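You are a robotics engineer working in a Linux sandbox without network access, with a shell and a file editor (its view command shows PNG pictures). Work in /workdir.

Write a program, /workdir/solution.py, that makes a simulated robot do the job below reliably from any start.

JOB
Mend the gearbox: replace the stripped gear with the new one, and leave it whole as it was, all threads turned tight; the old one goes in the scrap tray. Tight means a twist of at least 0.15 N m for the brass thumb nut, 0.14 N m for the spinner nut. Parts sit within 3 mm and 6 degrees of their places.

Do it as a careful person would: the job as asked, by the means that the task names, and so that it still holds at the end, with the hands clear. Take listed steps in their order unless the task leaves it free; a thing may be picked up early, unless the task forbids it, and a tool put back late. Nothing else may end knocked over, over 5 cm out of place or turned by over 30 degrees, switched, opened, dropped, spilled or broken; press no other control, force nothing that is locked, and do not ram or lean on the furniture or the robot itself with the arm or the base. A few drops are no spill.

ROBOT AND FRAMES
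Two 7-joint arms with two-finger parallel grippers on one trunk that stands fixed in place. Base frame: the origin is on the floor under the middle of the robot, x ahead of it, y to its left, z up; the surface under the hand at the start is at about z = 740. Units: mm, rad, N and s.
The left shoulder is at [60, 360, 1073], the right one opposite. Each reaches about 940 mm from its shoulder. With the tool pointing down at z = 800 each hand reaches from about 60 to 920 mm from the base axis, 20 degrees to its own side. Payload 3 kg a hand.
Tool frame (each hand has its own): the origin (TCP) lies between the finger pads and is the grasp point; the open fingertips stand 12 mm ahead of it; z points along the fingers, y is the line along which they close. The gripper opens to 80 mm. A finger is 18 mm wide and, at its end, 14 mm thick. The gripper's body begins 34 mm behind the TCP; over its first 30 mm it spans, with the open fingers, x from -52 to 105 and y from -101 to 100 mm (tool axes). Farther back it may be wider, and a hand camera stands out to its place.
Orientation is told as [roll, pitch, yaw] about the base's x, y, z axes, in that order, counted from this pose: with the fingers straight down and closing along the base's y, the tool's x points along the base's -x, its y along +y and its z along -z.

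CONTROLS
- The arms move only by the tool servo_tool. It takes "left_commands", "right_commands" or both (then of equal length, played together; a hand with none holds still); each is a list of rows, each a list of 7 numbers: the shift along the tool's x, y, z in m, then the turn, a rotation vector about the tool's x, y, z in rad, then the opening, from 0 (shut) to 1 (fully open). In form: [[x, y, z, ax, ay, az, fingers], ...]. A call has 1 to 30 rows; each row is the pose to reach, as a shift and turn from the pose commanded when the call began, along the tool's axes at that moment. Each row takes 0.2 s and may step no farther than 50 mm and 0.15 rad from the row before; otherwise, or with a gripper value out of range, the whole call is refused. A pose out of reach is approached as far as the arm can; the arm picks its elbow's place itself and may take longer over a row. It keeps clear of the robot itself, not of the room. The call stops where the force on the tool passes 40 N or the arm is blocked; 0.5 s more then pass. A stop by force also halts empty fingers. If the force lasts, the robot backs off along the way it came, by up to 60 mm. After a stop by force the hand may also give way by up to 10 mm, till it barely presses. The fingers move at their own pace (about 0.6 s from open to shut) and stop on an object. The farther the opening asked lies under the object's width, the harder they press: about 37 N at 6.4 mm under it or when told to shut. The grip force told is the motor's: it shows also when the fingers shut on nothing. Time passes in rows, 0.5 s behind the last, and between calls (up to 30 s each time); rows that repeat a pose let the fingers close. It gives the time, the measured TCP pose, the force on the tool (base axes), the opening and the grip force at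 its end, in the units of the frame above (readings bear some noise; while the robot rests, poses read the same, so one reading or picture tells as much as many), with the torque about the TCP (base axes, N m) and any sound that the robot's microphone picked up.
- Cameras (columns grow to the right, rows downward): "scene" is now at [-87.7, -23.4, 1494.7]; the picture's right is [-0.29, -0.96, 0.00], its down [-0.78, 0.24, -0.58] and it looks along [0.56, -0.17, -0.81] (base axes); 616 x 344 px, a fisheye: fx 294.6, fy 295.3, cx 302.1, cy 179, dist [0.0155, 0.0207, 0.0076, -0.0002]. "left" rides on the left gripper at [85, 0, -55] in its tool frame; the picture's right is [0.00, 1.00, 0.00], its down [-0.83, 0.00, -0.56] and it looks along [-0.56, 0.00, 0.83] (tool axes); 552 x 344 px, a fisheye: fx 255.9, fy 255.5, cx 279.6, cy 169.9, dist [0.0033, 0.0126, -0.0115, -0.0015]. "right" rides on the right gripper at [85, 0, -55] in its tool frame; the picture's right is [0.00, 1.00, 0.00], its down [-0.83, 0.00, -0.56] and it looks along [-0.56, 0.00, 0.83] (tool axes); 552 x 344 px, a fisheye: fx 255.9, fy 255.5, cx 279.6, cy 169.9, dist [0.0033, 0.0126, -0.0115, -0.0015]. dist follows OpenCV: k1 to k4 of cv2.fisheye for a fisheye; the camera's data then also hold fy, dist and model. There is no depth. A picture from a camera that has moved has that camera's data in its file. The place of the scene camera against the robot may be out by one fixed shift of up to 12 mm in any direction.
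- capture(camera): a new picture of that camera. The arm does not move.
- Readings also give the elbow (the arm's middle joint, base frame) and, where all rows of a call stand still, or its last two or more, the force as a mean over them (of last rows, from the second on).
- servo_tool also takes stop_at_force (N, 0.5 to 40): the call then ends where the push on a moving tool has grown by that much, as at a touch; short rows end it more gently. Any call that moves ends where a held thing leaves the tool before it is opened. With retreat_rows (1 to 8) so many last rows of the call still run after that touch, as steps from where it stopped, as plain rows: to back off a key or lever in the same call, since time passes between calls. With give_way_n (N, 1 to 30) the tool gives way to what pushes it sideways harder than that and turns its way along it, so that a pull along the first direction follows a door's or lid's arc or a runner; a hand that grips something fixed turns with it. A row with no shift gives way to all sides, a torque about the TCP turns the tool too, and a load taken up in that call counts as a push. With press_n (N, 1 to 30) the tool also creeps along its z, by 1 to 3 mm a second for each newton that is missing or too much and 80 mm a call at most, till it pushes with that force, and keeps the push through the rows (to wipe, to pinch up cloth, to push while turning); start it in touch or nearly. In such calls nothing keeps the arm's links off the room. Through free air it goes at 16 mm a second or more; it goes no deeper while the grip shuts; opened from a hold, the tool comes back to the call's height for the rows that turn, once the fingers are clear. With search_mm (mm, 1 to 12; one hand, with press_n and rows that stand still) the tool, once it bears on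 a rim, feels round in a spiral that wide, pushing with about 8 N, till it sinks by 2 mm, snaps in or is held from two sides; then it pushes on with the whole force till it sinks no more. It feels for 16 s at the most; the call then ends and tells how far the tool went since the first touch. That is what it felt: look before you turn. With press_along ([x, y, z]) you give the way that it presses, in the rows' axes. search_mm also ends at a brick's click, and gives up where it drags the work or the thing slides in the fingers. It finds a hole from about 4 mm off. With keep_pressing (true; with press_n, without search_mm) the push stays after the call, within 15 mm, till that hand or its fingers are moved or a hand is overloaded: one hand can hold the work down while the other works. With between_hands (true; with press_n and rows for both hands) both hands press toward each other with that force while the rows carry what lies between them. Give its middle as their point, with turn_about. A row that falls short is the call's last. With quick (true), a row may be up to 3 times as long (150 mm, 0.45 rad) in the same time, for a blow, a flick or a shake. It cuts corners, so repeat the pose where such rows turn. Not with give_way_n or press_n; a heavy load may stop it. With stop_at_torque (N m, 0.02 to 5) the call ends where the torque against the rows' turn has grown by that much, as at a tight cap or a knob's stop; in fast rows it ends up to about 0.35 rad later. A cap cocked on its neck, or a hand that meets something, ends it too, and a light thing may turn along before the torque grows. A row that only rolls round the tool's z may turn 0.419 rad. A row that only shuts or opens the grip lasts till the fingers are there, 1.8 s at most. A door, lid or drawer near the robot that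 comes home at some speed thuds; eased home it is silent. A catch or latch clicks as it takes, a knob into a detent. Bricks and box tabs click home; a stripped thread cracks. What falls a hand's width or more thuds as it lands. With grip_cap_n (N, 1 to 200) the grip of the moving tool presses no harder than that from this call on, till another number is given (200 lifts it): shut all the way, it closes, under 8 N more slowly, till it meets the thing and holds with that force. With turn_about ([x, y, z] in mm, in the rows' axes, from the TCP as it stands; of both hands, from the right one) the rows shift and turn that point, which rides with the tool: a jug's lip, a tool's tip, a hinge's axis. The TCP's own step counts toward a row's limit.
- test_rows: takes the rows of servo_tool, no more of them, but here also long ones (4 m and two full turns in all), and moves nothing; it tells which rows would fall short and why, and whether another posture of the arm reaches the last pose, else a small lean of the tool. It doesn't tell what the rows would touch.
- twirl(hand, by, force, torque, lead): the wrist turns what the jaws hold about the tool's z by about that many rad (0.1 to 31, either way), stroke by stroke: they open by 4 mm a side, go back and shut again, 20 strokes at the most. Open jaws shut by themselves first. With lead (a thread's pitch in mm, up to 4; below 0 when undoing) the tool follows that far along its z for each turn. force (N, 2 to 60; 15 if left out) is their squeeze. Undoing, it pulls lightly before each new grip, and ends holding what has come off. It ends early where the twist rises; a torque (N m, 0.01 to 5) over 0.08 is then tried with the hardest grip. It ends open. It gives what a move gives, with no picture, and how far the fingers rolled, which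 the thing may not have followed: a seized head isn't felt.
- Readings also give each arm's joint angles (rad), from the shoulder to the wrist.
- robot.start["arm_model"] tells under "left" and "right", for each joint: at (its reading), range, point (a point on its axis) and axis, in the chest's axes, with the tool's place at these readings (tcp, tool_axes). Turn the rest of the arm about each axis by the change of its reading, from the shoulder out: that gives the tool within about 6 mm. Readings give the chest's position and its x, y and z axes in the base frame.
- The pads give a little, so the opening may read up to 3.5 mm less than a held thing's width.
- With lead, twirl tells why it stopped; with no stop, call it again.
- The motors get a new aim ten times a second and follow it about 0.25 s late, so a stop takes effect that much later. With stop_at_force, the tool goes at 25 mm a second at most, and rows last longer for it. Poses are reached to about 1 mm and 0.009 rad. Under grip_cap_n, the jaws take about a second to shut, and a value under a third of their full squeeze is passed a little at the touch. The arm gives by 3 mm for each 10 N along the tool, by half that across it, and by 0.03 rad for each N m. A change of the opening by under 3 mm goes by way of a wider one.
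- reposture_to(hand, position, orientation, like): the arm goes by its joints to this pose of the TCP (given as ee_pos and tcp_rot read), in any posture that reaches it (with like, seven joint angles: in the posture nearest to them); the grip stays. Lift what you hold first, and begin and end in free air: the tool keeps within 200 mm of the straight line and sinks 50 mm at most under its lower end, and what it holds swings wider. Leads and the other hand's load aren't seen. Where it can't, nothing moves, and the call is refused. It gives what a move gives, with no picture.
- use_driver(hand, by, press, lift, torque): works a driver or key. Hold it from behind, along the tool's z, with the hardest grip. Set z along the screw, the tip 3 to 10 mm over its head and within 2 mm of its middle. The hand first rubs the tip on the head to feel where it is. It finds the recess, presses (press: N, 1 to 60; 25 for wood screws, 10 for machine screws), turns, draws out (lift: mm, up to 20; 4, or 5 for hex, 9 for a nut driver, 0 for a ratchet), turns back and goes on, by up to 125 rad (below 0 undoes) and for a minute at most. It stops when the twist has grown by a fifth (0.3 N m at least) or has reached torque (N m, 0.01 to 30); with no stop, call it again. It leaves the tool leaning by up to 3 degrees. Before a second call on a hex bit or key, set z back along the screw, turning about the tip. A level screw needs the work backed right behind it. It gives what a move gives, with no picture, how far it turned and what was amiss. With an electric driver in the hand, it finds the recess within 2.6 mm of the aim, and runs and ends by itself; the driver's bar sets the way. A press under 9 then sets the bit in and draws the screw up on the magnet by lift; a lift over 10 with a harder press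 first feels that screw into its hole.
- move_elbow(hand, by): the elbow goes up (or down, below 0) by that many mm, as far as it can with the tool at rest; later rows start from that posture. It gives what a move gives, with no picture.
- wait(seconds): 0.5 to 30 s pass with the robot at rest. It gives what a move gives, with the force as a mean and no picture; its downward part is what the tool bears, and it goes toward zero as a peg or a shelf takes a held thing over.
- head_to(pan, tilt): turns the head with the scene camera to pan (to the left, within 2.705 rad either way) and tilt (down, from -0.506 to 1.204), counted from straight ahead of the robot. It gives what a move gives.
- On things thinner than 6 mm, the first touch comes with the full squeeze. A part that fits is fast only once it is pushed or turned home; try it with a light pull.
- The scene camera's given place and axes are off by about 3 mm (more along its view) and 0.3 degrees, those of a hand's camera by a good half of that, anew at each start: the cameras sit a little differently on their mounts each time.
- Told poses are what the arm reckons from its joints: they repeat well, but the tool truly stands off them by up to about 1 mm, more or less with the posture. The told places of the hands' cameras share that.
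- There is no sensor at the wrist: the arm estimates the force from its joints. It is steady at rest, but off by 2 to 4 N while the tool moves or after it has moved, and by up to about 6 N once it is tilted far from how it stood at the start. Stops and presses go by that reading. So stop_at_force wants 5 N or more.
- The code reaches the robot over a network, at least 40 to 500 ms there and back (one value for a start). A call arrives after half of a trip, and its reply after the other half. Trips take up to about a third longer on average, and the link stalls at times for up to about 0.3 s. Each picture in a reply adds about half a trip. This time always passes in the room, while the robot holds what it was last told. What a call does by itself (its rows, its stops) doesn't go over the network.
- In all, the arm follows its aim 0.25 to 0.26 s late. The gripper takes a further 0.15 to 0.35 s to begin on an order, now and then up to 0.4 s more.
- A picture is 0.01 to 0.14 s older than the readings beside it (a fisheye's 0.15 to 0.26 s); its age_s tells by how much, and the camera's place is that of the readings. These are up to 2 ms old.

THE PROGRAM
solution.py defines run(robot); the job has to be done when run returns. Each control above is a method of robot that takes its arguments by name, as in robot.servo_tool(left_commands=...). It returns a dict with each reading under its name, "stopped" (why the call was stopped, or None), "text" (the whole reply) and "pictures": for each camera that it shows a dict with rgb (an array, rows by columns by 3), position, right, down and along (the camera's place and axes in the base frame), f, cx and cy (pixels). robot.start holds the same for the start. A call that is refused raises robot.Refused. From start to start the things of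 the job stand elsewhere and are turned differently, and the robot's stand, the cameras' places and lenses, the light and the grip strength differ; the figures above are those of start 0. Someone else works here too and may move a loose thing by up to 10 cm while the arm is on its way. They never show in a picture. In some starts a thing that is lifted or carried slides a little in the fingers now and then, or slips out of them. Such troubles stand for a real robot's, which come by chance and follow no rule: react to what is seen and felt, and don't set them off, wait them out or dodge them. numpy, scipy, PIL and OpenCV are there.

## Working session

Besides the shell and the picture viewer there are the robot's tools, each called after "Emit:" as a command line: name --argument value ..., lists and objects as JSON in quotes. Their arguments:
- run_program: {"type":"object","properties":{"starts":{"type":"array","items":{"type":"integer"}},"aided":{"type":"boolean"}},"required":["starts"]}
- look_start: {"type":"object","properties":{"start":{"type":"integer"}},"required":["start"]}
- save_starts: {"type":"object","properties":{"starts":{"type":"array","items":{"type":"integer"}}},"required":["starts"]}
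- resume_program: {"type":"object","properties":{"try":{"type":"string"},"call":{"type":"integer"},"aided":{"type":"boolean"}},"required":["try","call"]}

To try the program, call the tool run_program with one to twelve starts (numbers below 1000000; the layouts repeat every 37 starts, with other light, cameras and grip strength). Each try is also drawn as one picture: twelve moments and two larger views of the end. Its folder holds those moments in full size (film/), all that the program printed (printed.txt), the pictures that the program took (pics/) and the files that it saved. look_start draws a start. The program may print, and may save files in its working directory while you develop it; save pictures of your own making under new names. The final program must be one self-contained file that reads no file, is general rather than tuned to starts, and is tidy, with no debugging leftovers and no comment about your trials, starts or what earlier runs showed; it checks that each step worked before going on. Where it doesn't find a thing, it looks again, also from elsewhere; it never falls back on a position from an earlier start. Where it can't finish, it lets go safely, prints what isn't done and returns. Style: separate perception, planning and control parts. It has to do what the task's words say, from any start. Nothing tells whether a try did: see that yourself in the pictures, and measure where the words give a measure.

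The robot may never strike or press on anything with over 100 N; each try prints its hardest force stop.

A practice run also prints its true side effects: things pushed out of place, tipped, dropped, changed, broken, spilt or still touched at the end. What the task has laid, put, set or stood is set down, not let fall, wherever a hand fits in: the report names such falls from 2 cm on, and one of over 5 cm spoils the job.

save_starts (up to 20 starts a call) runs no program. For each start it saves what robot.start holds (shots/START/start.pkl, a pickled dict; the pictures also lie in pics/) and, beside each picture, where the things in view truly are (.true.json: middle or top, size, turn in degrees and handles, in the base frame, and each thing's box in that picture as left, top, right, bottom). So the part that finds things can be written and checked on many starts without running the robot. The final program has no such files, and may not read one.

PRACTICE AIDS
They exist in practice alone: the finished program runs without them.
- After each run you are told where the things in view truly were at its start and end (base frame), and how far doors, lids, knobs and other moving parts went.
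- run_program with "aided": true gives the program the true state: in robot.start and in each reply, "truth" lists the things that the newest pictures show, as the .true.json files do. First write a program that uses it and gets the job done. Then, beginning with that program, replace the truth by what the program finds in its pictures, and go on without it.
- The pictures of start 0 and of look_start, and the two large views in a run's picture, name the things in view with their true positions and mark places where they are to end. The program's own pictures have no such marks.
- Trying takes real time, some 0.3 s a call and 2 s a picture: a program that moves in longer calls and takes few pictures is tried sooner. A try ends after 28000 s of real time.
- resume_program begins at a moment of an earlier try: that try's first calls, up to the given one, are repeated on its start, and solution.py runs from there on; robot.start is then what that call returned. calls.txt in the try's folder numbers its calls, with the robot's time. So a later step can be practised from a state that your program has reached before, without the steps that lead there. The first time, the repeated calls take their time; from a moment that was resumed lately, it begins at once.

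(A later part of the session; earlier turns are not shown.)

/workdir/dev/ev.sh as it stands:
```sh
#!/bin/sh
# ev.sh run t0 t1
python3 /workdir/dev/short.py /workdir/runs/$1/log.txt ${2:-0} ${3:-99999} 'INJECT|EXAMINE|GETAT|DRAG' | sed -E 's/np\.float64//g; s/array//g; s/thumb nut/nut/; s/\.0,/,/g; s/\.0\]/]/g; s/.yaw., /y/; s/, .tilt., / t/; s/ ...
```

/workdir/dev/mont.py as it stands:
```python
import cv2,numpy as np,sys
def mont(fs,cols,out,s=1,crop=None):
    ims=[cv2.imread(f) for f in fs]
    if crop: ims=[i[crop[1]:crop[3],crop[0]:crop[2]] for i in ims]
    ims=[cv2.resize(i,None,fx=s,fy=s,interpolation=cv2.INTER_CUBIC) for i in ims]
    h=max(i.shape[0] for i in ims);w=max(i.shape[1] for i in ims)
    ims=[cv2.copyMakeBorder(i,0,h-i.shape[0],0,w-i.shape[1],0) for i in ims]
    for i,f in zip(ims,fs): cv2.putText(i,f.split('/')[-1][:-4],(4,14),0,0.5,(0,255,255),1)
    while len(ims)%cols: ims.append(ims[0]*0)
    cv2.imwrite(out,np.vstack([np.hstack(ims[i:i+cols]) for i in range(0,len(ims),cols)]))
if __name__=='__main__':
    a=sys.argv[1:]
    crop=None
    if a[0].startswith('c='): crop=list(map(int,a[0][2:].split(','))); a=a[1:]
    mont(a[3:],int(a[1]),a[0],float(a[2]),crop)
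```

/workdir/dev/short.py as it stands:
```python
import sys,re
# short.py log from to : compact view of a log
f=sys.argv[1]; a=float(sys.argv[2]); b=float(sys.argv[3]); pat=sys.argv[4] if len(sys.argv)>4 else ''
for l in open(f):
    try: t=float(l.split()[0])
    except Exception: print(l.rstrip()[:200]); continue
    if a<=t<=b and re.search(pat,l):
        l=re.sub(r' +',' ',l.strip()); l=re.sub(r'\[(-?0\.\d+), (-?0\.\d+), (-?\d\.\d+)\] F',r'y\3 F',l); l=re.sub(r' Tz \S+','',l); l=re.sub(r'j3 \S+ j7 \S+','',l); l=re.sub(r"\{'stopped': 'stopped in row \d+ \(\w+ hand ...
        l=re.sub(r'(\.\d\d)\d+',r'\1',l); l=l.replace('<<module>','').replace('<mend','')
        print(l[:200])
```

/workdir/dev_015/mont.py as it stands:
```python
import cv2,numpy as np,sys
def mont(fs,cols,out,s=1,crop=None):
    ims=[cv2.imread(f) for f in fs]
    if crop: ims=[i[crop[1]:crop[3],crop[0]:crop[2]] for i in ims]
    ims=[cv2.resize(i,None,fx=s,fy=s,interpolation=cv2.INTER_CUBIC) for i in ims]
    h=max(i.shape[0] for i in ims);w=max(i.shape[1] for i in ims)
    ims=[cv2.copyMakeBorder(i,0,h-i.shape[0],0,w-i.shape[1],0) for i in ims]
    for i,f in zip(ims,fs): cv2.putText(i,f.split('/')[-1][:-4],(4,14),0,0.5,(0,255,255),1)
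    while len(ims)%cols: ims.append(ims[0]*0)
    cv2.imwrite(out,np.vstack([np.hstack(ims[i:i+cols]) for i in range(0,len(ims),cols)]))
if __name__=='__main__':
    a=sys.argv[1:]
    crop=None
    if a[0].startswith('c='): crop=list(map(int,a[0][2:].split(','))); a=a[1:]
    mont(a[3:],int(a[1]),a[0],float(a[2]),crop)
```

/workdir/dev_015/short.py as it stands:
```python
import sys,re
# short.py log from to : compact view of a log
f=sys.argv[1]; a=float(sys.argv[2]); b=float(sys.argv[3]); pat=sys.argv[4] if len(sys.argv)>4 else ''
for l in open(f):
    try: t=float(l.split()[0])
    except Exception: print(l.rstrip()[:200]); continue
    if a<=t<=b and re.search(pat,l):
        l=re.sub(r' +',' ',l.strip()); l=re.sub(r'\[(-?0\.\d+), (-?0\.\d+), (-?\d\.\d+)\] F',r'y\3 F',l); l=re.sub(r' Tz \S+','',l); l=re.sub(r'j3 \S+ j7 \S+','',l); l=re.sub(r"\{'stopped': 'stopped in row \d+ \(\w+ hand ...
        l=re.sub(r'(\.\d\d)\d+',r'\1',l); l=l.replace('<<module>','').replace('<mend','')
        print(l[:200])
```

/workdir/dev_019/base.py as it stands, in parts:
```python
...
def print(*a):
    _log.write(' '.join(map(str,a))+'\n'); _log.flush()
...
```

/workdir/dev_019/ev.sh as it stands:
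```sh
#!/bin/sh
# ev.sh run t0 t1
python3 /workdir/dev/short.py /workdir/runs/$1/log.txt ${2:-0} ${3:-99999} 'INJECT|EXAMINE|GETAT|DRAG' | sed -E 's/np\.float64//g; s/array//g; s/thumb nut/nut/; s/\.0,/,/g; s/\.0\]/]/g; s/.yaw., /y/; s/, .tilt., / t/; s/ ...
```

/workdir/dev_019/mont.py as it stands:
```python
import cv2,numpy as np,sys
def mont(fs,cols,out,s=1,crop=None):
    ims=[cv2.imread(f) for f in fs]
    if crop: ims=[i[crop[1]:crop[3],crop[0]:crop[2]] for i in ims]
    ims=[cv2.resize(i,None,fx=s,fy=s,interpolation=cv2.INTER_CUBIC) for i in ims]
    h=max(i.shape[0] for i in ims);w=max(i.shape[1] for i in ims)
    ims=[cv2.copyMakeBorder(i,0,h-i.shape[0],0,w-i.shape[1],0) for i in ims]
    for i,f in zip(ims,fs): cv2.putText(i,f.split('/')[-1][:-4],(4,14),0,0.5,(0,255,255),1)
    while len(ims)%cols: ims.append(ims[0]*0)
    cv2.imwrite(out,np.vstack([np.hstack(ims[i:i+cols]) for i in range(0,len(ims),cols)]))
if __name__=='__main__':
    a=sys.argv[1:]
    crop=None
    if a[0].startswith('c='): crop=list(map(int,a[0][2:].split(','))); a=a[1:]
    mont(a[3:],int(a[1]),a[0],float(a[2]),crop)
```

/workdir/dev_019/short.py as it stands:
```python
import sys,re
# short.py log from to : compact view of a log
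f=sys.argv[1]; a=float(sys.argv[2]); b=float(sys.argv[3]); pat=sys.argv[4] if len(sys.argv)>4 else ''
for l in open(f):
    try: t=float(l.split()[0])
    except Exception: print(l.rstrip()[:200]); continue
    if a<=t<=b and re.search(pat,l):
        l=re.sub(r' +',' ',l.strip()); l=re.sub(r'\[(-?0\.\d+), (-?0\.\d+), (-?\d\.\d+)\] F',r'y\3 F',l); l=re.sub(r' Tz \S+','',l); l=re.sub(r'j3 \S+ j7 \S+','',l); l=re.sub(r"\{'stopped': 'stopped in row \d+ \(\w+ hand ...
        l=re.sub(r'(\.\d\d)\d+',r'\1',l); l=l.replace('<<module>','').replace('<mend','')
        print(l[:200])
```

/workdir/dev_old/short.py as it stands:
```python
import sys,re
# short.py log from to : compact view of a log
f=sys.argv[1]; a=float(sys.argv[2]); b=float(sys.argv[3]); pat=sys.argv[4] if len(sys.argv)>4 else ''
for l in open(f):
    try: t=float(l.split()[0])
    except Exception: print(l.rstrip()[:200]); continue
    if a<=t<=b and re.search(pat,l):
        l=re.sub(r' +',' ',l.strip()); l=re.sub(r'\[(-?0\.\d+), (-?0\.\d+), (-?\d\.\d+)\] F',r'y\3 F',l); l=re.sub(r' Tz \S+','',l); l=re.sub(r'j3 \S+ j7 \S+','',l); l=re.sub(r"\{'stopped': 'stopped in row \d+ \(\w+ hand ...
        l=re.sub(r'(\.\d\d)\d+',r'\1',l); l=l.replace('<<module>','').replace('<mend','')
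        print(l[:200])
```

Emit:
run_program --starts '[0,2,3,5,8,10,12,13,17,20,23,25]' --aided true

```text
start 0: the program ran to its end; ended at 393 s after 213 calls; force stops 0; side effects: none; picture: runs/022_start0/film.png
truly, at the start (base frame, mm): new gear middle [609.0, 88.0, 763.0], turned 159.0 degrees; gear guard middle [750.0, 100.0, 826.0], turned -90.0 degrees; slow flyer propeller middle [750.0, 100.0, 859.0], turned -90.0 degrees; brass thumb nut middle [750.0, 156.0, 837.0], turned -90.0 degrees; brass thumb nut middle [750.0, 44.0, 837.0], turned -90.0 degrees; spinner nut middle [750.0, 100.0, 880.0], turned -90.0 degrees; stripped gear middle [750.0, 100.0, 831.0], turned -90.0 degrees; scrap tray top [703.0, -136.0, 744.0], turned 118.0 degrees; drive parts board middle [730.0, 365.0, 752.0], turned -90.0 degrees; scrap tray middle [703.0, -136.0, 754.0], turned 118.0 degrees
truly, at the end (base frame, mm): new gear middle [609.0, 106.0, 763.0], turned 159.0 degrees; gear guard middle [750.0, 100.0, 826.0], turned -90.0 degrees; slow flyer propeller middle [566.0, -63.0, 745.0], turned 127.0 degrees; brass thumb nut middle [750.0, 156.0, 837.0], turned -90.0 degrees; brass thumb nut middle [750.0, 44.0, 837.0], turned -90.0 degrees; spinner nut middle [628.0, 366.0, 765.0], turned 5.0 degrees; stripped gear middle [750.0, 100.0, 831.0], turned -90.0 degrees; scrap tray top [703.0, -136.0, 744.0], turned 118.0 degrees; quad propeller middle [656.0, -460.0, 763.0], turned -90.0 degrees; quad propeller middle [712.0, -460.0, 763.0], turned -90.0 degrees
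the propeller slipped out of the fingers; trying again
the fingers did not close on the propeller; trying again
the propeller slipped out of the fingers; trying again
Stopped: there is no free place for the propeller.
there is no free place for the propeller
Not done: take off the propeller; take off the first thumb nut; take off the second thumb nut; take off the guard; r; fg; fp; sp; sg; r; fg; fp; sp; sg.

start 2: the program ran to its end; ended at 1244 s after 657 calls; force stops 0; side effects: dv gear on the floor; picture: runs/022_start2/film.png
truly, at the start (base frame, mm): new gear middle [646.0, 245.0, 763.0], turned 178.0 degrees; gear guard middle [750.0, 300.0, 826.0], turned -90.0 degrees; slow flyer propeller middle [750.0, 300.0, 859.0], turned -90.0 degrees; brass thumb nut middle [750.0, 356.0, 837.0], turned -90.0 degrees; brass thumb nut middle [750.0, 244.0, 837.0], turned -90.0 degrees; spinner nut middle [750.0, 300.0, 880.0], turned -90.0 degrees; stripped gear middle [750.0, 300.0, 831.0], turned -90.0 degrees; scrap tray top [810.0, 45.0, 744.0], turned -90.0 degrees; drive parts board middle [730.0, 565.0, 752.0], turned -90.0 degrees
truly, at the end (base frame, mm): gear guard middle [745.0, 586.0, 761.0], turned -90.0 degrees; slow flyer propeller middle [688.0, 565.0, 754.0], turned -90.0 degrees; brass thumb nut middle [624.0, 625.0, 756.0], turned 26.0 degrees; brass thumb nut middle [621.0, 504.0, 756.0], turned 28.0 degrees; spinner nut middle [624.0, 565.0, 765.0], turned -3.0 degrees; stripped gear middle [750.0, 300.0, 831.0], turned -90.0 degrees; scrap tray top [810.0, 45.0, 744.0], turned -90.0 degrees
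the guard slipped out of the fingers; trying again
the fingers did not close on the guard; trying again
the guard slipped out of the fingers; trying again
the fingers did not close on the guard; trying again
the guard slipped out of the fingers; trying again
the propeller slipped out of the fingers; trying again
the fingers did not close on the propeller; trying again
the propeller slipped out of the fingers; trying again
the fingers did not close on the propeller; trying again
the propeller slipped out of the fingers; trying again
the propeller slipped out of the fingers; trying again
the fingers did not close on the propeller; trying again
the guard slipped out of the fingers; trying again
the fingers did not close on the guard; trying again
the guard slipped out of the fingers; trying again
The gearbox is mended and the stripped gear is in the scrap tray.

start 3: the program ran to its end; ended at 1019 s after 535 calls; force stops 1, the hardest at 40 N; side effects: none; picture: runs/022_start3/film.png
truly, at the start (base frame, mm): new gear middle [648.0, 177.0, 763.0], turned -72.0 degrees; gear guard middle [750.0, 100.0, 826.0], turned -90.0 degrees; slow flyer propeller middle [750.0, 100.0, 859.0], turned -90.0 degrees; brass thumb nut middle [750.0, 156.0, 837.0], turned -90.0 degrees; brass thumb nut middle [750.0, 44.0, 837.0], turned -90.0 degrees; spinner nut middle [750.0, 100.0, 880.0], turned -90.0 degrees; stripped gear middle [750.0, 100.0, 831.0], turned -90.0 degrees; scrap tray top [810.0, -155.0, 744.0], turned -90.0 degrees; quad propeller middle [656.0, -460.0, 763.0], turned -90.0 degrees; quad propeller middle [712.0, -460.0, 763.0], turned -90.0 degrees; scrap tray middle [810.0, -155.0, 754.0], turned -90.0 degrees; quad propeller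 middle [768.0, -460.0, 763.0], turned -90.0 degrees; propeller board middle [740.0, -460.0, 752.0], turned -90.0 degrees; drive parts board middle [730.0, 365.0, 752.0], turned -90.0 degrees; quad propeller middle [824.0, -460.0, 763.0], turned -90.0 degrees
truly, at the end (base frame, mm): new gear middle [647.0, 177.0, 763.0], turned -72.0 degrees; gear guard middle [703.0, 285.0, 752.0], turned -80.0 degrees; slow flyer propeller middle [698.0, 382.0, 754.0], turned -68.0 degrees; brass thumb nut middle [630.0, 439.0, 756.0], turned 50.0 degrees; brass thumb nut middle [633.0, 318.0, 756.0], turned 55.0 degrees; spinner nut middle [635.0, 378.0, 765.0], turned -11.0 degrees; stripped gear middle [750.0, 100.0, 831.0], turned -90.0 degrees; scrap tray top [810.0, -155.0, 744.0], turned -90.0 degrees; quad propeller middle [656.0, -460.0, 763.0], turned -90.0 degrees; quad propeller middle [712.0, -460.0, 763.0], turned -90.0 degrees
the second thumb nut slipped out of the fingers; trying again
the fingers did not close on the second thumb nut; trying again
the guard slipped out of the fingers; trying again
the fingers did not close on the guard; trying again
the fingers did not close on the guard; trying again
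the fingers did not close on the guard; trying again
the fingers did not close on the guard; trying again
the fingers did not close on the guard; trying again
the fingers did not close on the guard; trying again
the fingers did not close on the guard; trying again
the fingers did not close on the guard; trying again
the fingers did not close on the guard; trying again
the fingers did not close on the guard; trying again
the fingers did not close on the guard; trying again
the fingers did not close on the guard; trying again
the fingers did not close on the guard; trying again
Stopped: the guard gave trouble 14 times.
Not done: take off the guard; r; fg; fp; sp; sg; r; fg; fp; sp; sg.

start 5: the program ran to its end; ended at 1075 s after 559 calls; force stops 0; side effects: dv gear on the floor; picture: runs/022_start5/film.png
truly, at the start (base frame, mm): new gear middle [618.0, 12.0, 763.0], turned -116.0 degrees; gear guard middle [750.0, 100.0, 826.0], turned -90.0 degrees; slow flyer propeller middle [750.0, 100.0, 859.0], turned -90.0 degrees; brass thumb nut middle [750.0, 156.0, 837.0], turned -90.0 degrees; brass thumb nut middle [750.0, 44.0, 837.0], turned -90.0 degrees; spinner nut middle [750.0, 100.0, 880.0], turned -90.0 degrees; stripped gear middle [750.0, 100.0, 831.0], turned -90.0 degrees; scrap tray top [810.0, -155.0, 744.0], turned -90.0 degrees; drive parts board middle [730.0, 365.0, 752.0], turned -90.0 degrees; scrap tray middle [810.0, -155.0, 754.0], turned -90.0 degrees
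truly, at the end (base frame, mm): new gear middle [191.0, -6.0, 63.0], turned -48.0 degrees; gear guard middle [746.0, 386.0, 761.0], turned -90.0 degrees; slow flyer propeller middle [688.0, 365.0, 754.0], turned -91.0 degrees; brass thumb nut middle [625.0, 425.0, 756.0], turned 40.0 degrees; brass thumb nut middle [623.0, 306.0, 756.0], turned -36.0 degrees; spinner nut middle [626.0, 366.0, 765.0], turned 6.0 degrees; stripped gear middle [750.0, 100.0, 831.0], turned -90.0 degrees; scrap tray top [810.0, -155.0, 744.0], turned -90.0 degrees; quad propeller middle [656.0, -460.0, 763.0], turned -90.0 degrees; quad propeller middle [712.0, -460.0, 763.0], turned -90.0 degrees
the propeller slipped out of the fingers; trying again
the fingers did not close on the propeller; trying again
the propeller slipped out of the fingers; trying again
the propeller slipped out of the fingers; trying again
the guard slipped out of the fingers; trying again
the fingers did not close on the guard; trying again
the propeller slipped out of the fingers; trying again
the fingers did not close on the propeller; trying again
the propeller slipped out of the fingers; trying again
the guard slipped out of the fingers; trying again
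the left hand was stopped: the held thing left the tool; trying again
The gearbox is mended and the stripped gear is in the scrap tray.

start 8: the program ran to its end; ended at 722 s after 348 calls; force stops 0; side effects: none; picture: runs/022_start8/film.png
truly, at the start (base frame, mm): new gear middle [858.0, 82.0, 763.0], turned 103.0 degrees; gear guard middle [750.0, 150.0, 826.0], turned -90.0 degrees; slow flyer propeller middle [750.0, 150.0, 859.0], turned -90.0 degrees; brass thumb nut middle [750.0, 206.0, 837.0], turned -90.0 degrees; brass thumb nut middle [750.0, 94.0, 837.0], turned -90.0 degrees; spinner nut middle [750.0, 150.0, 880.0], turned -90.0 degrees; stripped gear middle [750.0, 150.0, 831.0], turned -90.0 degrees; scrap tray top [715.0, -86.0, 744.0], turned 179.0 degrees; drive parts board middle [730.0, 415.0, 752.0], turned -90.0 degrees; scrap tray middle [715.0, -86.0, 754.0], turned 179.0 degrees
truly, at the end (base frame, mm): new gear middle [858.0, 82.0, 763.0], turned 103.0 degrees; gear guard middle [749.0, 150.0, 818.0], turned -59.0 degrees; slow flyer propeller middle [687.0, 415.0, 754.0], turned -92.0 degrees; brass thumb nut middle [623.0, 475.0, 756.0], turned 41.0 degrees; brass thumb nut middle [620.0, 355.0, 756.0], turned -35.0 degrees; spinner nut middle [626.0, 416.0, 765.0], turned 5.0 degrees; stripped gear middle [750.0, 150.0, 831.0], turned -82.0 degrees; scrap tray top [715.0, -86.0, 744.0], turned 179.0 degrees; quad propeller middle [656.0, -410.0, 763.0], turned -90.0 degrees; quad propeller middle [712.0, -410.0, 763.0], turned -90.0 degrees
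the guard slipped out of the fingers; trying again
the guard slipped out of the fingers; trying again
the propeller slipped out of the fingers; trying again
the guard slipped out of the fingers; trying again
something is in the way of the guard; trying again
the fingers did not close on the guard; trying again
the fingers did not close on the guard; trying again
Stopped: neither hand can get at the guard.
Not done: fg; fp; sp; sg.

start 10: the program ran to its end; ended at 1303 s after 648 calls; force stops 0; side effects: none; picture: runs/022_start10/film.png
truly, at the start (base frame, mm): new gear middle [764.0, -35.0, 763.0], turned -43.0 degrees; gear guard middle [750.0, 250.0, 826.0], turned -90.0 degrees; slow flyer propeller middle [750.0, 250.0, 859.0], turned -90.0 degrees; brass thumb nut middle [750.0, 306.0, 837.0], turned -90.0 degrees; brass thumb nut middle [750.0, 194.0, 837.0], turned -90.0 degrees; spinner nut middle [750.0, 250.0, 880.0], turned -90.0 degrees; stripped gear middle [750.0, 250.0, 831.0], turned -90.0 degrees; scrap tray top [629.0, 121.0, 744.0], turned 115.0 degrees; scrap tray middle [629.0, 121.0, 754.0], turned 115.0 degrees
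truly, at the end (base frame, mm): new gear middle [764.0, -35.0, 763.0], turned -43.0 degrees; gear guard middle [672.0, 420.0, 750.0], turned -89.0 degrees; slow flyer propeller middle [642.0, 575.0, 754.0], turned -93.0 degrees; brass thumb nut middle [626.0, 491.0, 756.0], turned 66.0 degrees; spinner nut middle [619.0, 531.0, 765.0], turned 2.0 degrees; stripped gear middle [750.0, 250.0, 831.0], turned -90.0 degrees; scrap tray top [629.0, 121.0, 744.0], turned 115.0 degrees; quad propeller middle [656.0, -310.0, 763.0], turned -90.0 degrees
the propeller slipped out of the fingers; trying again
the propeller slipped out of the fingers; trying again
the guard slipped out of the fingers; trying again
the guard slipped out of the fingers; trying again
the fingers did not close on the guard; trying again
something is in the way of the guard; trying again
the fingers did not close on the guard; trying again
something is in the way of the guard; trying again
something is in the way of the guard; trying again
something is in the way of the guard; trying again
something is in the way of the guard; trying again
something is in the way of the guard; trying again
the fingers did not close on the guard; trying again
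the fingers did not close on the guard; trying again
the guard slipped out of the fingers; trying again
the fingers did not close on the guard; trying again
Stopped: the guard gave trouble 14 times.
Not done: take off the guard; r; fg; fp; sp; sg; r; fg; fp; sp; sg.

start 12: the program ran to its end; ended at 1247 s after 580 calls; force stops 0; side effects: none; picture: runs/022_start12/film.png
truly, at the start (base frame, mm): new gear middle [683.0, -158.0, 763.0], turned -82.0 degrees; gear guard middle [800.0, 100.0, 826.0], turned -90.0 degrees; slow flyer propeller middle [800.0, 100.0, 859.0], turned -90.0 degrees; brass thumb nut middle [800.0, 156.0, 837.0], turned -90.0 degrees; brass thumb nut middle [800.0, 44.0, 837.0], turned -90.0 degrees; spinner nut middle [800.0, 100.0, 880.0], turned -90.0 degrees; stripped gear middle [800.0, 100.0, 831.0], turned -90.0 degrees; scrap tray top [860.0, -155.0, 744.0], turned -90.0 degrees
truly, at the end (base frame, mm): new gear middle [683.0, -158.0, 763.0], turned -82.0 degrees; gear guard middle [795.0, 387.0, 761.0], turned -91.0 degrees; slow flyer propeller middle [738.0, 367.0, 754.0], turned -92.0 degrees; brass thumb nut middle [674.0, 426.0, 756.0], turned 47.0 degrees; brass thumb nut middle [673.0, 307.0, 756.0], turned -39.0 degrees; spinner nut middle [677.0, 366.0, 765.0], turned 5.0 degrees; stripped gear middle [800.0, 100.0, 831.0], turned -90.0 degrees; scrap tray top [860.0, -155.0, 744.0], turned -90.0 degrees; quad propeller middle [706.0, -460.0, 763.0], turned -90.0 degrees
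the propeller slipped out of the fingers; trying again
the propeller slipped out of the fingers; trying again
the guard slipped out of the fingers; trying again
the propeller slipped out of the fingers; trying again
the fingers did not close on the propeller; trying again
the left hand was stopped: the held thing left the tool; trying again
the guard slipped out of the fingers; trying again
the guard slipped out of the fingers; trying again
the guard slipped out of the fingers; trying again
the fingers did not close on the guard; trying again
the guard slipped out of the fingers; trying again
The gearbox is mended and the stripped gear is in the scrap tray.

start 13: the program ran to its end; ended at 1328 s after 708 calls; force stops 0; side effects: none; picture: runs/022_start13/film.png
truly, at the start (base frame, mm): new gear middle [653.0, 17.0, 763.0], turned -85.0 degrees; gear guard middle [800.0, 100.0, 826.0], turned -90.0 degrees; slow flyer propeller middle [800.0, 100.0, 859.0], turned -90.0 degrees; brass thumb nut middle [800.0, 156.0, 837.0], turned -90.0 degrees; brass thumb nut middle [800.0, 44.0, 837.0], turned -90.0 degrees; spinner nut middle [800.0, 100.0, 880.0], turned -90.0 degrees; stripped gear middle [800.0, 100.0, 831.0], turned -90.0 degrees; scrap tray top [704.0, -190.0, 744.0], turned 174.0 degrees; scrap tray middle [704.0, -190.0, 754.0], turned 174.0 degrees; quad propeller middle [706.0, -460.0, 763.0], turned -90.0 degrees
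truly, at the end (base frame, mm): new gear middle [139.0, 128.0, 69.0], turned -179.0 degrees; gear guard middle [795.0, 386.0, 761.0], turned -90.0 degrees; slow flyer propeller middle [737.0, 365.0, 754.0], turned -91.0 degrees; brass thumb nut middle [675.0, 427.0, 756.0], turned 31.0 degrees; brass thumb nut middle [673.0, 306.0, 756.0], turned -40.0 degrees; spinner nut middle [677.0, 366.0, 765.0], turned 6.0 degrees; stripped gear middle [801.0, 100.0, 831.0], turned -86.0 degrees; scrap tray top [704.0, -190.0, 744.0], turned 174.0 degrees; quad propeller middle [706.0, -460.0, 763.0], turned -90.0 degrees
the propeller slipped out of the fingers; trying again
the fingers did not close on the propeller; trying again
the propeller slipped out of the fingers; trying again
the fingers did not close on the propeller; trying again
the guard slipped out of the fingers; trying again
the fingers did not close on the guard; trying again
the guard slipped out of the fingers; trying again
the fingers did not close on the guard; trying again
the propeller slipped out of the fingers; trying again
the fingers did not close on the propeller; trying again
the propeller slipped out of the fingers; trying again
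the guard slipped out of the fingers; trying again
the fingers did not close on the guard; trying again
the guard slipped out of the fingers; trying again
the fingers did not close on the guard; trying again
the guard slipped out of the fingers; trying again
the fingers did not close on the guard; trying again
the propeller slipped out of the fingers; trying again
the fingers did not close on the propeller; trying again
The gearbox is mended and the stripped gear is in the scrap tray.

start 17: the program ran to its end; ended at 1123 s after 622 calls; force stops 1, the hardest at 40 N; side effects: none; picture: runs/022_start17/film.png
truly, at the start (base frame, mm): new gear middle [644.0, 32.0, 763.0], turned -27.0 degrees; gear guard middle [800.0, 200.0, 826.0], turned -90.0 degrees; slow flyer propeller middle [800.0, 200.0, 859.0], turned -90.0 degrees; brass thumb nut middle [800.0, 256.0, 837.0], turned -90.0 degrees; brass thumb nut middle [800.0, 144.0, 837.0], turned -90.0 degrees; spinner nut middle [800.0, 200.0, 880.0], turned -90.0 degrees; stripped gear middle [800.0, 200.0, 831.0], turned -90.0 degrees; scrap tray top [860.0, -55.0, 744.0], turned -90.0 degrees; quad propeller middle [706.0, -360.0, 763.0], turned -90.0 degrees; quad propeller middle [762.0, -360.0, 763.0], turned -90.0 degrees; propeller board middle [790.0, -360.0, 752.0], turned -90.0 degrees; quad propeller middle [818.0, -360.0, 763.0], turned -90.0 degrees
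truly, at the end (base frame, mm): new gear middle [644.0, 32.0, 763.0], turned -27.0 degrees; gear guard middle [798.0, 484.0, 761.0], turned -90.0 degrees; slow flyer propeller middle [740.0, 463.0, 754.0], turned -91.0 degrees; brass thumb nut middle [673.0, 525.0, 756.0], turned 36.0 degrees; brass thumb nut middle [676.0, 403.0, 756.0], turned -30.0 degrees; spinner nut middle [695.0, 441.0, 765.0], turned 7.0 degrees; stripped gear middle [800.0, 199.0, 831.0], turned -91.0 degrees; scrap tray top [860.0, -55.0, 744.0], turned -90.0 degrees; quad propeller middle [706.0, -360.0, 763.0], turned -90.0 degrees
the propeller slipped out of the fingers; trying again
the guard slipped out of the fingers; trying again
the fingers did not close on the guard; trying again
the guard slipped out of the fingers; trying again
the guard slipped out of the fingers; trying again
the fingers did not close on the guard; trying again
the guard slipped out of the fingers; trying again
the propeller slipped out of the fingers; trying again
the fingers did not close on the propeller; trying again
the propeller slipped out of the fingers; trying again
the fingers did not close on the propeller; trying again
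The gearbox is mended and the stripped gear is in the scrap tray.

start 20: the program ran to its end; ended at 1242 s after 621 calls; force stops 0; side effects: none; picture: runs/022_start20/film.png
truly, at the start (base frame, mm): new gear middle [617.0, -59.0, 763.0], turned 23.0 degrees; gear guard middle [750.0, 200.0, 826.0], turned -90.0 degrees; slow flyer propeller middle [750.0, 200.0, 859.0], turned -90.0 degrees; brass thumb nut middle [750.0, 256.0, 837.0], turned -90.0 degrees; brass thumb nut middle [750.0, 144.0, 837.0], turned -90.0 degrees; spinner nut middle [750.0, 200.0, 880.0], turned -90.0 degrees; stripped gear middle [750.0, 200.0, 831.0], turned -90.0 degrees; scrap tray top [810.0, -55.0, 744.0], turned -90.0 degrees; scrap tray middle [810.0, -55.0, 754.0], turned -90.0 degrees; quad propeller middle [656.0, -360.0, 763.0], turned -90.0 degrees; quad propeller middle [712.0, -360.0, 763.0], turned -90.0 degrees; quad propeller middle [768.0, -360.0, 763.0], turned -90.0 degrees; propeller board middle [740.0, -360.0, 752.0], turned -90.0 degrees; quad propeller middle [824.0, -360.0, 763.0], turned -90.0 degrees
truly, at the end (base frame, mm): new gear middle [617.0, -59.0, 763.0], turned 23.0 degrees; gear guard middle [743.0, 486.0, 761.0], turned -90.0 degrees; slow flyer propeller middle [686.0, 463.0, 754.0], turned -91.0 degrees; brass thumb nut middle [624.0, 524.0, 756.0], turned 39.0 degrees; brass thumb nut middle [621.0, 404.0, 756.0], turned 39.0 degrees; spinner nut middle [626.0, 464.0, 765.0], turned 7.0 degrees; stripped gear middle [750.0, 200.0, 831.0], turned -90.0 degrees; scrap tray top [810.0, -55.0, 744.0], turned -90.0 degrees; quad propeller middle [656.0, -360.0, 763.0], turned -90.0 degrees
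the propeller slipped out of the fingers; trying again
the guard slipped out of the fingers; trying again
the guard slipped out of the fingers; trying again
the fingers did not close on the guard; trying again
the propeller slipped out of the fingers; trying again
the propeller slipped out of the fingers; trying again
the fingers did not close on the propeller; trying again
the guard slipped out of the fingers; trying again
the fingers did not close on the guard; trying again
the propeller slipped out of the fingers; trying again
the propeller slipped out of the fingers; trying again
the guard slipped out of the fingers; trying again
The gearbox is mended and the stripped gear is in the scrap tray.

start 23: the program ran to its end; ended at 1295 s after 614 calls; force stops 0; side effects: none; picture: runs/022_start23/film.png
truly, at the start (base frame, mm): new gear middle [743.0, 18.0, 763.0], turned 100.0 degrees; gear guard middle [800.0, 200.0, 826.0], turned -90.0 degrees; slow flyer propeller middle [800.0, 200.0, 859.0], turned -90.0 degrees; brass thumb nut middle [800.0, 256.0, 837.0], turned -90.0 degrees; brass thumb nut middle [800.0, 144.0, 837.0], turned -90.0 degrees; spinner nut middle [800.0, 200.0, 880.0], turned -90.0 degrees; stripped gear middle [800.0, 200.0, 831.0], turned -90.0 degrees; scrap tray top [860.0, -55.0, 744.0], turned -90.0 degrees; quad propeller middle [706.0, -360.0, 763.0], turned -90.0 degrees; quad propeller middle [762.0, -360.0, 763.0], turned -90.0 degrees; scrap tray middle [860.0, -55.0, 754.0], turned -90.0 degrees; quad propeller middle [818.0, -360.0, 763.0], turned -90.0 degrees; propeller board middle [790.0, -360.0, 752.0], turned -90.0 degrees
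truly, at the end (base frame, mm): new gear middle [743.0, 18.0, 763.0], turned 100.0 degrees; gear guard middle [795.0, 487.0, 761.0], turned -90.0 degrees; slow flyer propeller middle [738.0, 466.0, 754.0], turned -91.0 degrees; brass thumb nut middle [673.0, 525.0, 756.0], turned 38.0 degrees; brass thumb nut middle [673.0, 406.0, 756.0], turned 45.0 degrees; spinner nut middle [677.0, 465.0, 765.0], turned 2.0 degrees; stripped gear middle [800.0, 200.0, 831.0], turned -90.0 degrees; scrap tray top [860.0, -55.0, 744.0], turned -90.0 degrees
the propeller slipped out of the fingers; trying again
the guard slipped out of the fingers; trying again
the guard slipped out of the fingers; trying again
the fingers did not close on the guard; trying again
the propeller slipped out of the fingers; trying again
the propeller slipped out of the fingers; trying again
the fingers did not close on the propeller; trying again
the propeller slipped out of the fingers; trying again
the fingers did not close on the propeller; trying again
the guard slipped out of the fingers; trying again
the propeller slipped out of the fingers; trying again
the fingers did not close on the propeller; trying again
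the propeller slipped out of the fingers; trying again
The gearbox is mended and the stripped gear is in the scrap tray.

start 25: the program ran to its end; ended at 108 s after 64 calls; force stops 13, the hardest at 63 N; side effects: none; picture: runs/022_start25/film.png
truly, at the start (base frame, mm): new gear middle [620.0, -72.0, 763.0], turned -164.0 degrees; gear guard middle [750.0, 150.0, 826.0], turned -90.0 degrees; slow flyer propeller middle [750.0, 150.0, 859.0], turned -90.0 degrees; brass thumb nut middle [750.0, 206.0, 837.0], turned -90.0 degrees; brass thumb nut middle [750.0, 94.0, 837.0], turned -90.0 degrees; spinner nut middle [750.0, 150.0, 880.0], turned -90.0 degrees; stripped gear middle [750.0, 150.0, 831.0], turned -90.0 degrees; scrap tray top [785.0, -30.0, 744.0], turned -159.0 degrees; drive parts board middle [730.0, 415.0, 752.0], turned -90.0 degrees
truly, at the end (base frame, mm): new gear middle [620.0, -72.0, 763.0], turned -164.0 degrees; gear guard middle [750.0, 150.0, 826.0], turned -90.0 degrees; slow flyer propeller middle [750.0, 150.0, 859.0], turned -90.0 degrees; brass thumb nut middle [750.0, 206.0, 837.0], turned -90.0 degrees; brass thumb nut middle [750.0, 94.0, 837.0], turned -90.0 degrees; spinner nut middle [750.0, 150.0, 881.0], turned -89.0 degrees; stripped gear middle [750.0, 150.0, 831.0], turned -90.0 degrees; scrap tray top [785.0, -30.0, 744.0], turned -159.0 degrees; quad propeller middle [656.0, -410.0, 763.0], turned -90.0 degrees; quad propeller middle [712.0, -410.0, 763.0], turned -90.0 degrees
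m after the stop); the commanded pose is now the measured one; trying again
the left hand was stopped: stopped in row 2 (left hand): the force on the tool passed its limit at 42 N (the readings are from after the stop); the commanded pose is now the measured one; trying again
the left hand was stopped: stopped in row 2 (left hand): the force on the tool passed its limit at 43 N (the readings are from after the stop); the commanded pose is now the measured one; trying again
the left hand was stopped: stopped in row 2 (left hand): the force on the tool passed its limit at 63 N (the readings are from after the stop); the commanded pose is now the measured one; trying again
the left hand was stopped: stopped in row 2 (left hand): the force on the tool passed its limit at 56 N (the readings are from after the stop); the commanded pose is now the measured one; trying again
the left hand was stopped: stopped in row 2 (left hand): the force on the tool passed its limit at 43 N (the readings are from after the stop); the commanded pose is now the measured one; trying again
the left hand was stopped: stopped in row 2 (left hand): the force on the tool passed its limit at 46 N (the readings are from after the stop); the commanded pose is now the measured one; trying again
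the left hand was stopped: stopped in row 2 (left hand): the force on the tool passed its limit at 46 N (the readings are from after the stop); the commanded pose is now the measured one; trying again
the left hand was stopped: stopped in row 2 (left hand): the force on the tool passed its limit at 54 N (the readings are from after the stop); the commanded pose is now the measured one; trying again
the left hand was stopped: stopped in row 2 (left hand): the force on the tool passed its limit at 46 N (the readings are from after the stop); the commanded pose is now the measured one; trying again
the left hand was stopped: stopped in row 2 (left hand): the force on the tool passed its limit at 56 N (the readings are from after the stop); the commanded pose is now the measured one; trying again
Stopped: the spinner nut gave trouble 14 times.
the left hand was stopped: stopped in row 2 (left hand): the force on the tool passed its limit at 60 N (the readings are from after the stop); the commanded pose is now the measured one
Not done: take off the spinner nut; take off the propeller; take off the first thumb nut; take off the second thumb nut; take off the guard; r; fg; fp; sp; sg; r; fg; fp; sp; sg.
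```

```bash
cd /workdir; python3 dev/short.py runs/022_start25/log.txt 0 70 | cut -c1-230
```

```text
1.4 #1 travel<survey l [ 630.1 220.1 1128.1] y0.0 F [-1.8, 2.2, -0.3] w 80.1 g0 
1.4 #2 capture left look<survey<_run_code
3.0 #3 travel<survey r [ 629.6 -219.9 1128.5] y0.0 F [-2.4, 0.1, 0.1] w 80.1 g0 
3.0 #4 capture right look<survey<_run_code
10.2 #5 travel<use r [ 469.6 -479.6 1127.5] y0.00 F [-0.7, -1.2, -1.4] w 80.1 g0 
12.7 #6 travel<locate l [729.3 412.8 928.4] y0.07 F [-2.3, 0.5, -1.3] w 80.1 g0 
12.7 #7 capture left look<look<locate
16.2 #8 travel<measure_gearbox l [629.9 148. 949. ] y-0.03 F [0.4, 2.3, 0.2] w 80.1 g0 
16.2 #9 capture left look<measure_gearbox<_run_code
20.3 #10 travel<close_on<unscrew l [748.7 130.2 928.7] y-1.75 F [-1.0, 0.8, -0.7] w 40.9 g0 
21.5 #11 travel<close_on<unscrew l [748.6 129.9 923.7] y-1.74 F [-0.5, 0.4, -1.0] w 40.9 g0 
24.2 #12 feel_down<close_on<unscrew l [749.1 129.9 880.4] y-1.75 F [0.4, 2.1, -0.5] w 40.9 g0 
25.3 #13 feel_down<close_on<unscrew l [749.1 129.8 878.2] y-1.75 F [0.3, 2.4, 0.3] w 40.9 g0 
26.8 #14 grip<close_on<unscrew l [748.4 127.9 878.3] y-1.75 F [-1.1, -0.9, -0.1] w 0.0 g23  {propelle [ 1.6 22.1 -19.3] y-90 t0} {spinner [ 1.6 22.1 2.7] y-87 t0}
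28.1 #15 grip<close_on<unscrew l [748.4 127.9 878.3] y-1.75 F [-1.1, -1.0, 0.0] w 0.0 g23  {propelle [ 1.6 22.1 -19.3] y-90 t0} {spinner [ 1.6 22.1 2.7] y-87 t0}
29.6 #16 release<grip<close_on l [748.7 130. 877.6] y-1.75 F [0.7, 1.2, -0.6] w 41.3 g0 
29.6 MISHAP the fingers did not close on the spinner nut
30.8 #17 travel<close_on<unscrew l [748.8 130.1 924. ] y-1.75 F [-0.2, 1.0, -1.6] w 41.3 g0 
33.5 #18 feel_down<close_on<unscrew l [748.2 130.2 881.1] y-1.75 F [-0.2, 0.1, 0.8] w 41.3 g0 
34.7 #19 feel_down<close_on<unscrew l [748.4 130. 877.8] y-1.75 F [-1.2, 0.3, 1.1] w 41.3 g0 
36.0 #20 grip<close_on<unscrew l [747.8 127.9 878.1] y-1.75 F [-2.6, -2.0, -0.1] w 0.0 g20  {propelle [ 2.2 22.1 -19.1] y-90 t0} {spinner [ 2.2 22.1 2.9] y-88 t0}
37.3 #21 grip<close_on<unscrew l [747.8 127.9 878.1] y-1.75 F [-2.5, -2.2, 0.2] w 0.0 g20  {propelle [ 2.2 22.1 -19.1] y-90 t0} {spinner [ 2.2 22.1 2.9] y-88 t0}
38.6 #22 release<grip<close_on l [748.7 129.8 877.9] y-1.75 F [-1.7, 1.6, -0.4] w 41.3 g0 
38.6 MISHAP the fingers did not close on the spinner nut
39.8 #23 travel<locate<get_at l [747.9 129.7 928. ] y-1.75 F [0.4, 0.3, 0.0] w 41.3 g0 
41.5 #24 travel<locate<get_at l [749.1 130.1 928.4] y-0.31 F [-2.0, 2.3, 0.4] w 80.1 g0 
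41.5 #25 capture left look<look<locate<get_at
45.4 #26 travel<examine<track_down l [751.7 138. 927.8] y0.90 F [-0.5, 0.3, 0.9] w 80.1 g0 
46.5 #27 travel<examine<track_down l [751.9 138.2 925.5] y0.90 F [-0.3, 1.0, 0.0] w 80.1 g0 
46.5 #28 capture left look<look<examine<track_down
47.9 #29 travel<examine<track_down l [752. 138.2 928.1] y0.90 F [-0.9, 1.2, -0.5] w 80.1 g0 
51.9 #30 travel<examine<track_down l [755.7 162.6 928.3] y-1.19 F [-0.1, 1.7, -1.7] w 80.1 g0 
53.0 #31 travel<examine<track_down l [754.5 162.8 925.6] y-1.19 F [-0.8, 1.7, -0.6] w 80.1 g0 
53.0 #32 capture left look<look<examine<track_down
54.4 #33 travel<examine<track_down l [755.6 162.8 927.5] y-1.19 F [-1.4, 1.5, -0.5] w 80.1 g0 
58.4 #34 travel<examine<track_down l [774.6 147.6 927.9] y2.99 F [0.4, 2.1, -2.2] w 80.1 g0 
59.5 #35 travel<examine<track_down l [774.4 147.2 926. ] y2.99 F [1.1, 1.5, -1.7] w 80.1 g0 
59.5 #36 capture left look<look<examine<track_down
59.5 EXAMINE spinner nut [760.53 149.4 854. ] True [754.53 150. 860. ] yaw 180 lean 32 TRUE ([750.0, 150.0, 881.0], 'yaw', -89.0, 'tilt', 0)
59.5 GETAT spinner nut [754.53 150. 860. ] lean 0 lump side 1 pitch 0 turn 0
64.7 #37 travel<free_place<take l [774.8 147.3 928.9] y2.99 F [0.9, 0.8, -1.2] w 80.1 g0 
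70.0 #38 travel<free_place<take l [599.6 195.3 928.1] y-0.3 F [0.7, 1.3, 0.1] w 80.1 g0 
70.0 #39 capture left look<free_place<take<strip
```

```bash
cd /workdir && for s in 2 5 13; do echo == $s; python3 - <<EOF
import json
last=None
for l in open('runs/022_start$s/meta.jsonl'):
    m=json.loads(l)
    for t in m.get('truth',[]):
        if t['name']=='new gear' and 'centre' in t:
            c=(t['centre'],t['tilt'])
            if c!=last: print(m['time'],c); last=c
EOF
sh dev/ev.sh 022_start$s | grep -E 'INJECT|DRAG'; done
```

```text
== 2
2.4 ([646.0, 245.0, 763.0], 0)
424.7 ([583.0, 310.0, 763.0], 0)
742.3 ([992.0, 1166.0, 17.0], 117)
352.9 INJECT guard [681.3 277.1 875.8 ] ['carry']
417.3 DRAG Pose(pos=([665.2, 318.2, 761.3]), yaw=-1.1e-16, pitch=(-0.1), roll=0.0) [587.4 396.0 761.3]
484.3 INJECT guard [704.2 470.2 801. ] ['carry', 'slide_on']
571.4 INJECT guard [749.8 255.9 854.9] ['slide_on']
660.0 INJECT propeller [620.3 324.6 820. ] ['carry', 'slide_on']
754.1 INJECT propeller [605.2 130.2 806.7 ] ['carry', 'slide_on']
925.0 INJECT propeller [687.3 564.9 782.2 ] ['carry', 'slide_on']
969.8 INJECT propeller [620.2 324.9 813. ] ['carry', 'slide_on']
1111.9 INJECT guard [626. 322.6 852. ] ['carry']
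1175.5 INJECT guard [620.7 405.8 801.7 ] ['carry']
== 5
1.0 ([618.0, 12.0, 763.0], 0)
199.3 ([191.0, -6.0, 63.0], 116)
123.7 INJECT propeller [668.1 98.5 868. ] ['carry']
186.7 INJECT propeller [640.4 -75.9 810.6 ] ['carry']
547.5 INJECT propeller [750.2 99.3 882.7] ['detach']
588.0 INJECT guard [646.5 159.0 836. ] ['carry']
652.0 DRAG Pose(pos=([646.3, 204.6, 760. ]), yaw=0, pitch=(0.0), roll=0.0) [606.3 204.6 760. ]
750.6 INJECT propeller [674.9 312.0 801.6 ] ['carry', 'slide_on']
810.0 INJECT propeller [671.8 299.6 781.9 ] ['carry', 'slide_on']
910.9 INJECT guard [653.2 171.2 820. ] ['carry']
961.6 DRAG Pose(pos=([657.8 , 209.0, 760. ]), yaw=4.4e-16, pitch=(0.0), roll=0.0) [608.3 159.5 760. ]
1008.5 INJECT guard [746.2 342.1 768.1 ] ['lower']
== 13
1.4 ([653.0, 17.0, 763.0], 0)
265.3 ([139.0, 128.0, 69.0], 0)
126.2 INJECT propeller [718.5 98.9 868. ] ['carry']
192.9 DRAG Pose(pos=([718.5, 100.5 , 763.3]), yaw=-4.4e-16, pitch=(-0.1), roll=0.0) [678.5 100.5 763.3]
242.8 INJECT propeller [692.6 101.4 815. ] ['carry']
555.0 INJECT guard [755.4 269.7 801. ] ['carry']
670.2 INJECT guard [664.3 98.4 852. ] ['carry', 'slide_on']
732.9 INJECT guard [800.2 55.8 848.1] ['slide_on']
821.9 INJECT propeller [664.3 98.4 852. ] ['carry']
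881.9 INJECT propeller [664.9 125.6 806.5 ] ['carry']
983.0 INJECT guard [742.8 245.6 804. ] ['carry', 'slide_on']
1044.4 INJECT guard [664.3 98.4 852. ] ['carry', 'slide_on']
1196.0 INJECT propeller [723.9 312.6 801.8 ] ['carry', 'slide_on']
```

```bash
cd /workdir && ls runs/022_start25/pics | head; cat dev/caps.py; python3 dev/caps.py 022_start25 0 17 2 1.2
```

```text
000_left.json
000_left.png
000_right.json
000_right.png
000_scene.json
000_scene.png
002_left.json
002_left.png
004_right.json
004_right.png
import sys,json,glob,subprocess
# caps.py run t0 t1 cols scale : montage of the pictures taken between two times
d=sys.argv[1]; a,b=map(float,sys.argv[2:4])
F=[f for f in sorted(glob.glob(d+'/pics/*.png'),key=lambda f:int(f.split('/')[-1].split('_')[0])) if '/000' not in f]; M=[json.loads(l) for l in open(d+'/meta.jsonl')]
S=[(f,m) for f,m in zip(F,M) if a<=m['time']<=b]
for f,m in S: print(f.split('/')[-1],m['time'],[(t['name'][-9:],t['centre'],t.get('tilt')) for t in m.get('truth',[]) if 'centre' in t and len(sys.argv)>6 and sys.argv[6] in t['name']])
subprocess.run(['python3','/workdir/dev/mont.py','/workdir/v/a.png',sys.argv[4],sys.argv[5]]+[f for f,m in S])Traceback (most recent call last):
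  File "/workdir/dev/caps.py", line 4, in <module>
    F=[f for f in sorted(glob.glob(d+'/pics/*.png'),key=lambda f:int(f.split('/')[-1].split('_')[0])) if '/000' not in f]; M=[json.loads(l) for l in open(d+'/meta.jsonl')]
                                                                                                                                                     ~~~~^^^^^^^^^^^^^^^^^
FileNotFoundError: [Errno 2] No such file or directory: '022_start25/meta.jsonl'
```

View /workdir/v/a.png

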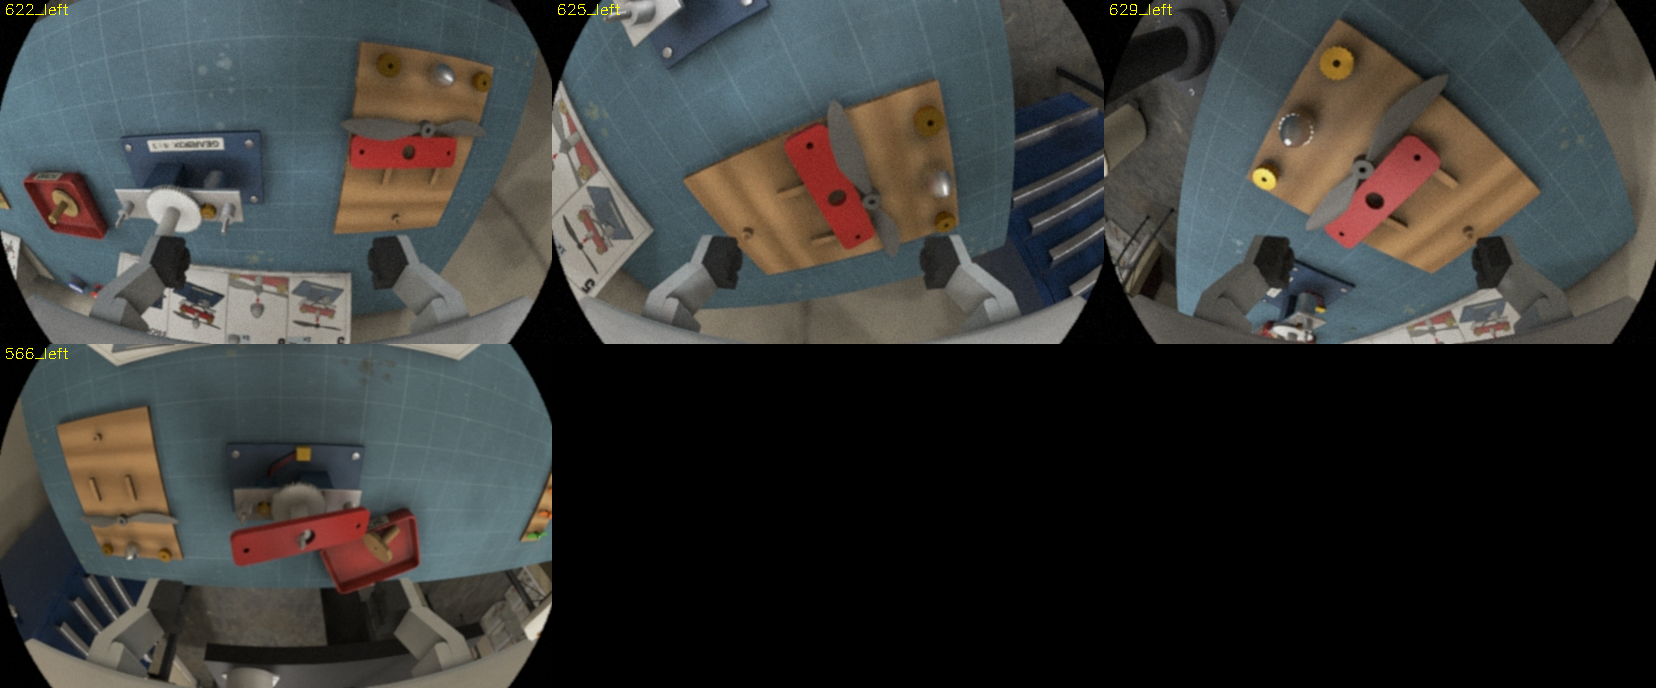

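```bash
cd /workdir && python3 dev/caps.py runs/022_start25 0 17 2 1.3
```

```text
002_left.png 1.4 []
004_right.png 3.0 []
008_left.png 12.7 []
011_left.png 16.2 []
```

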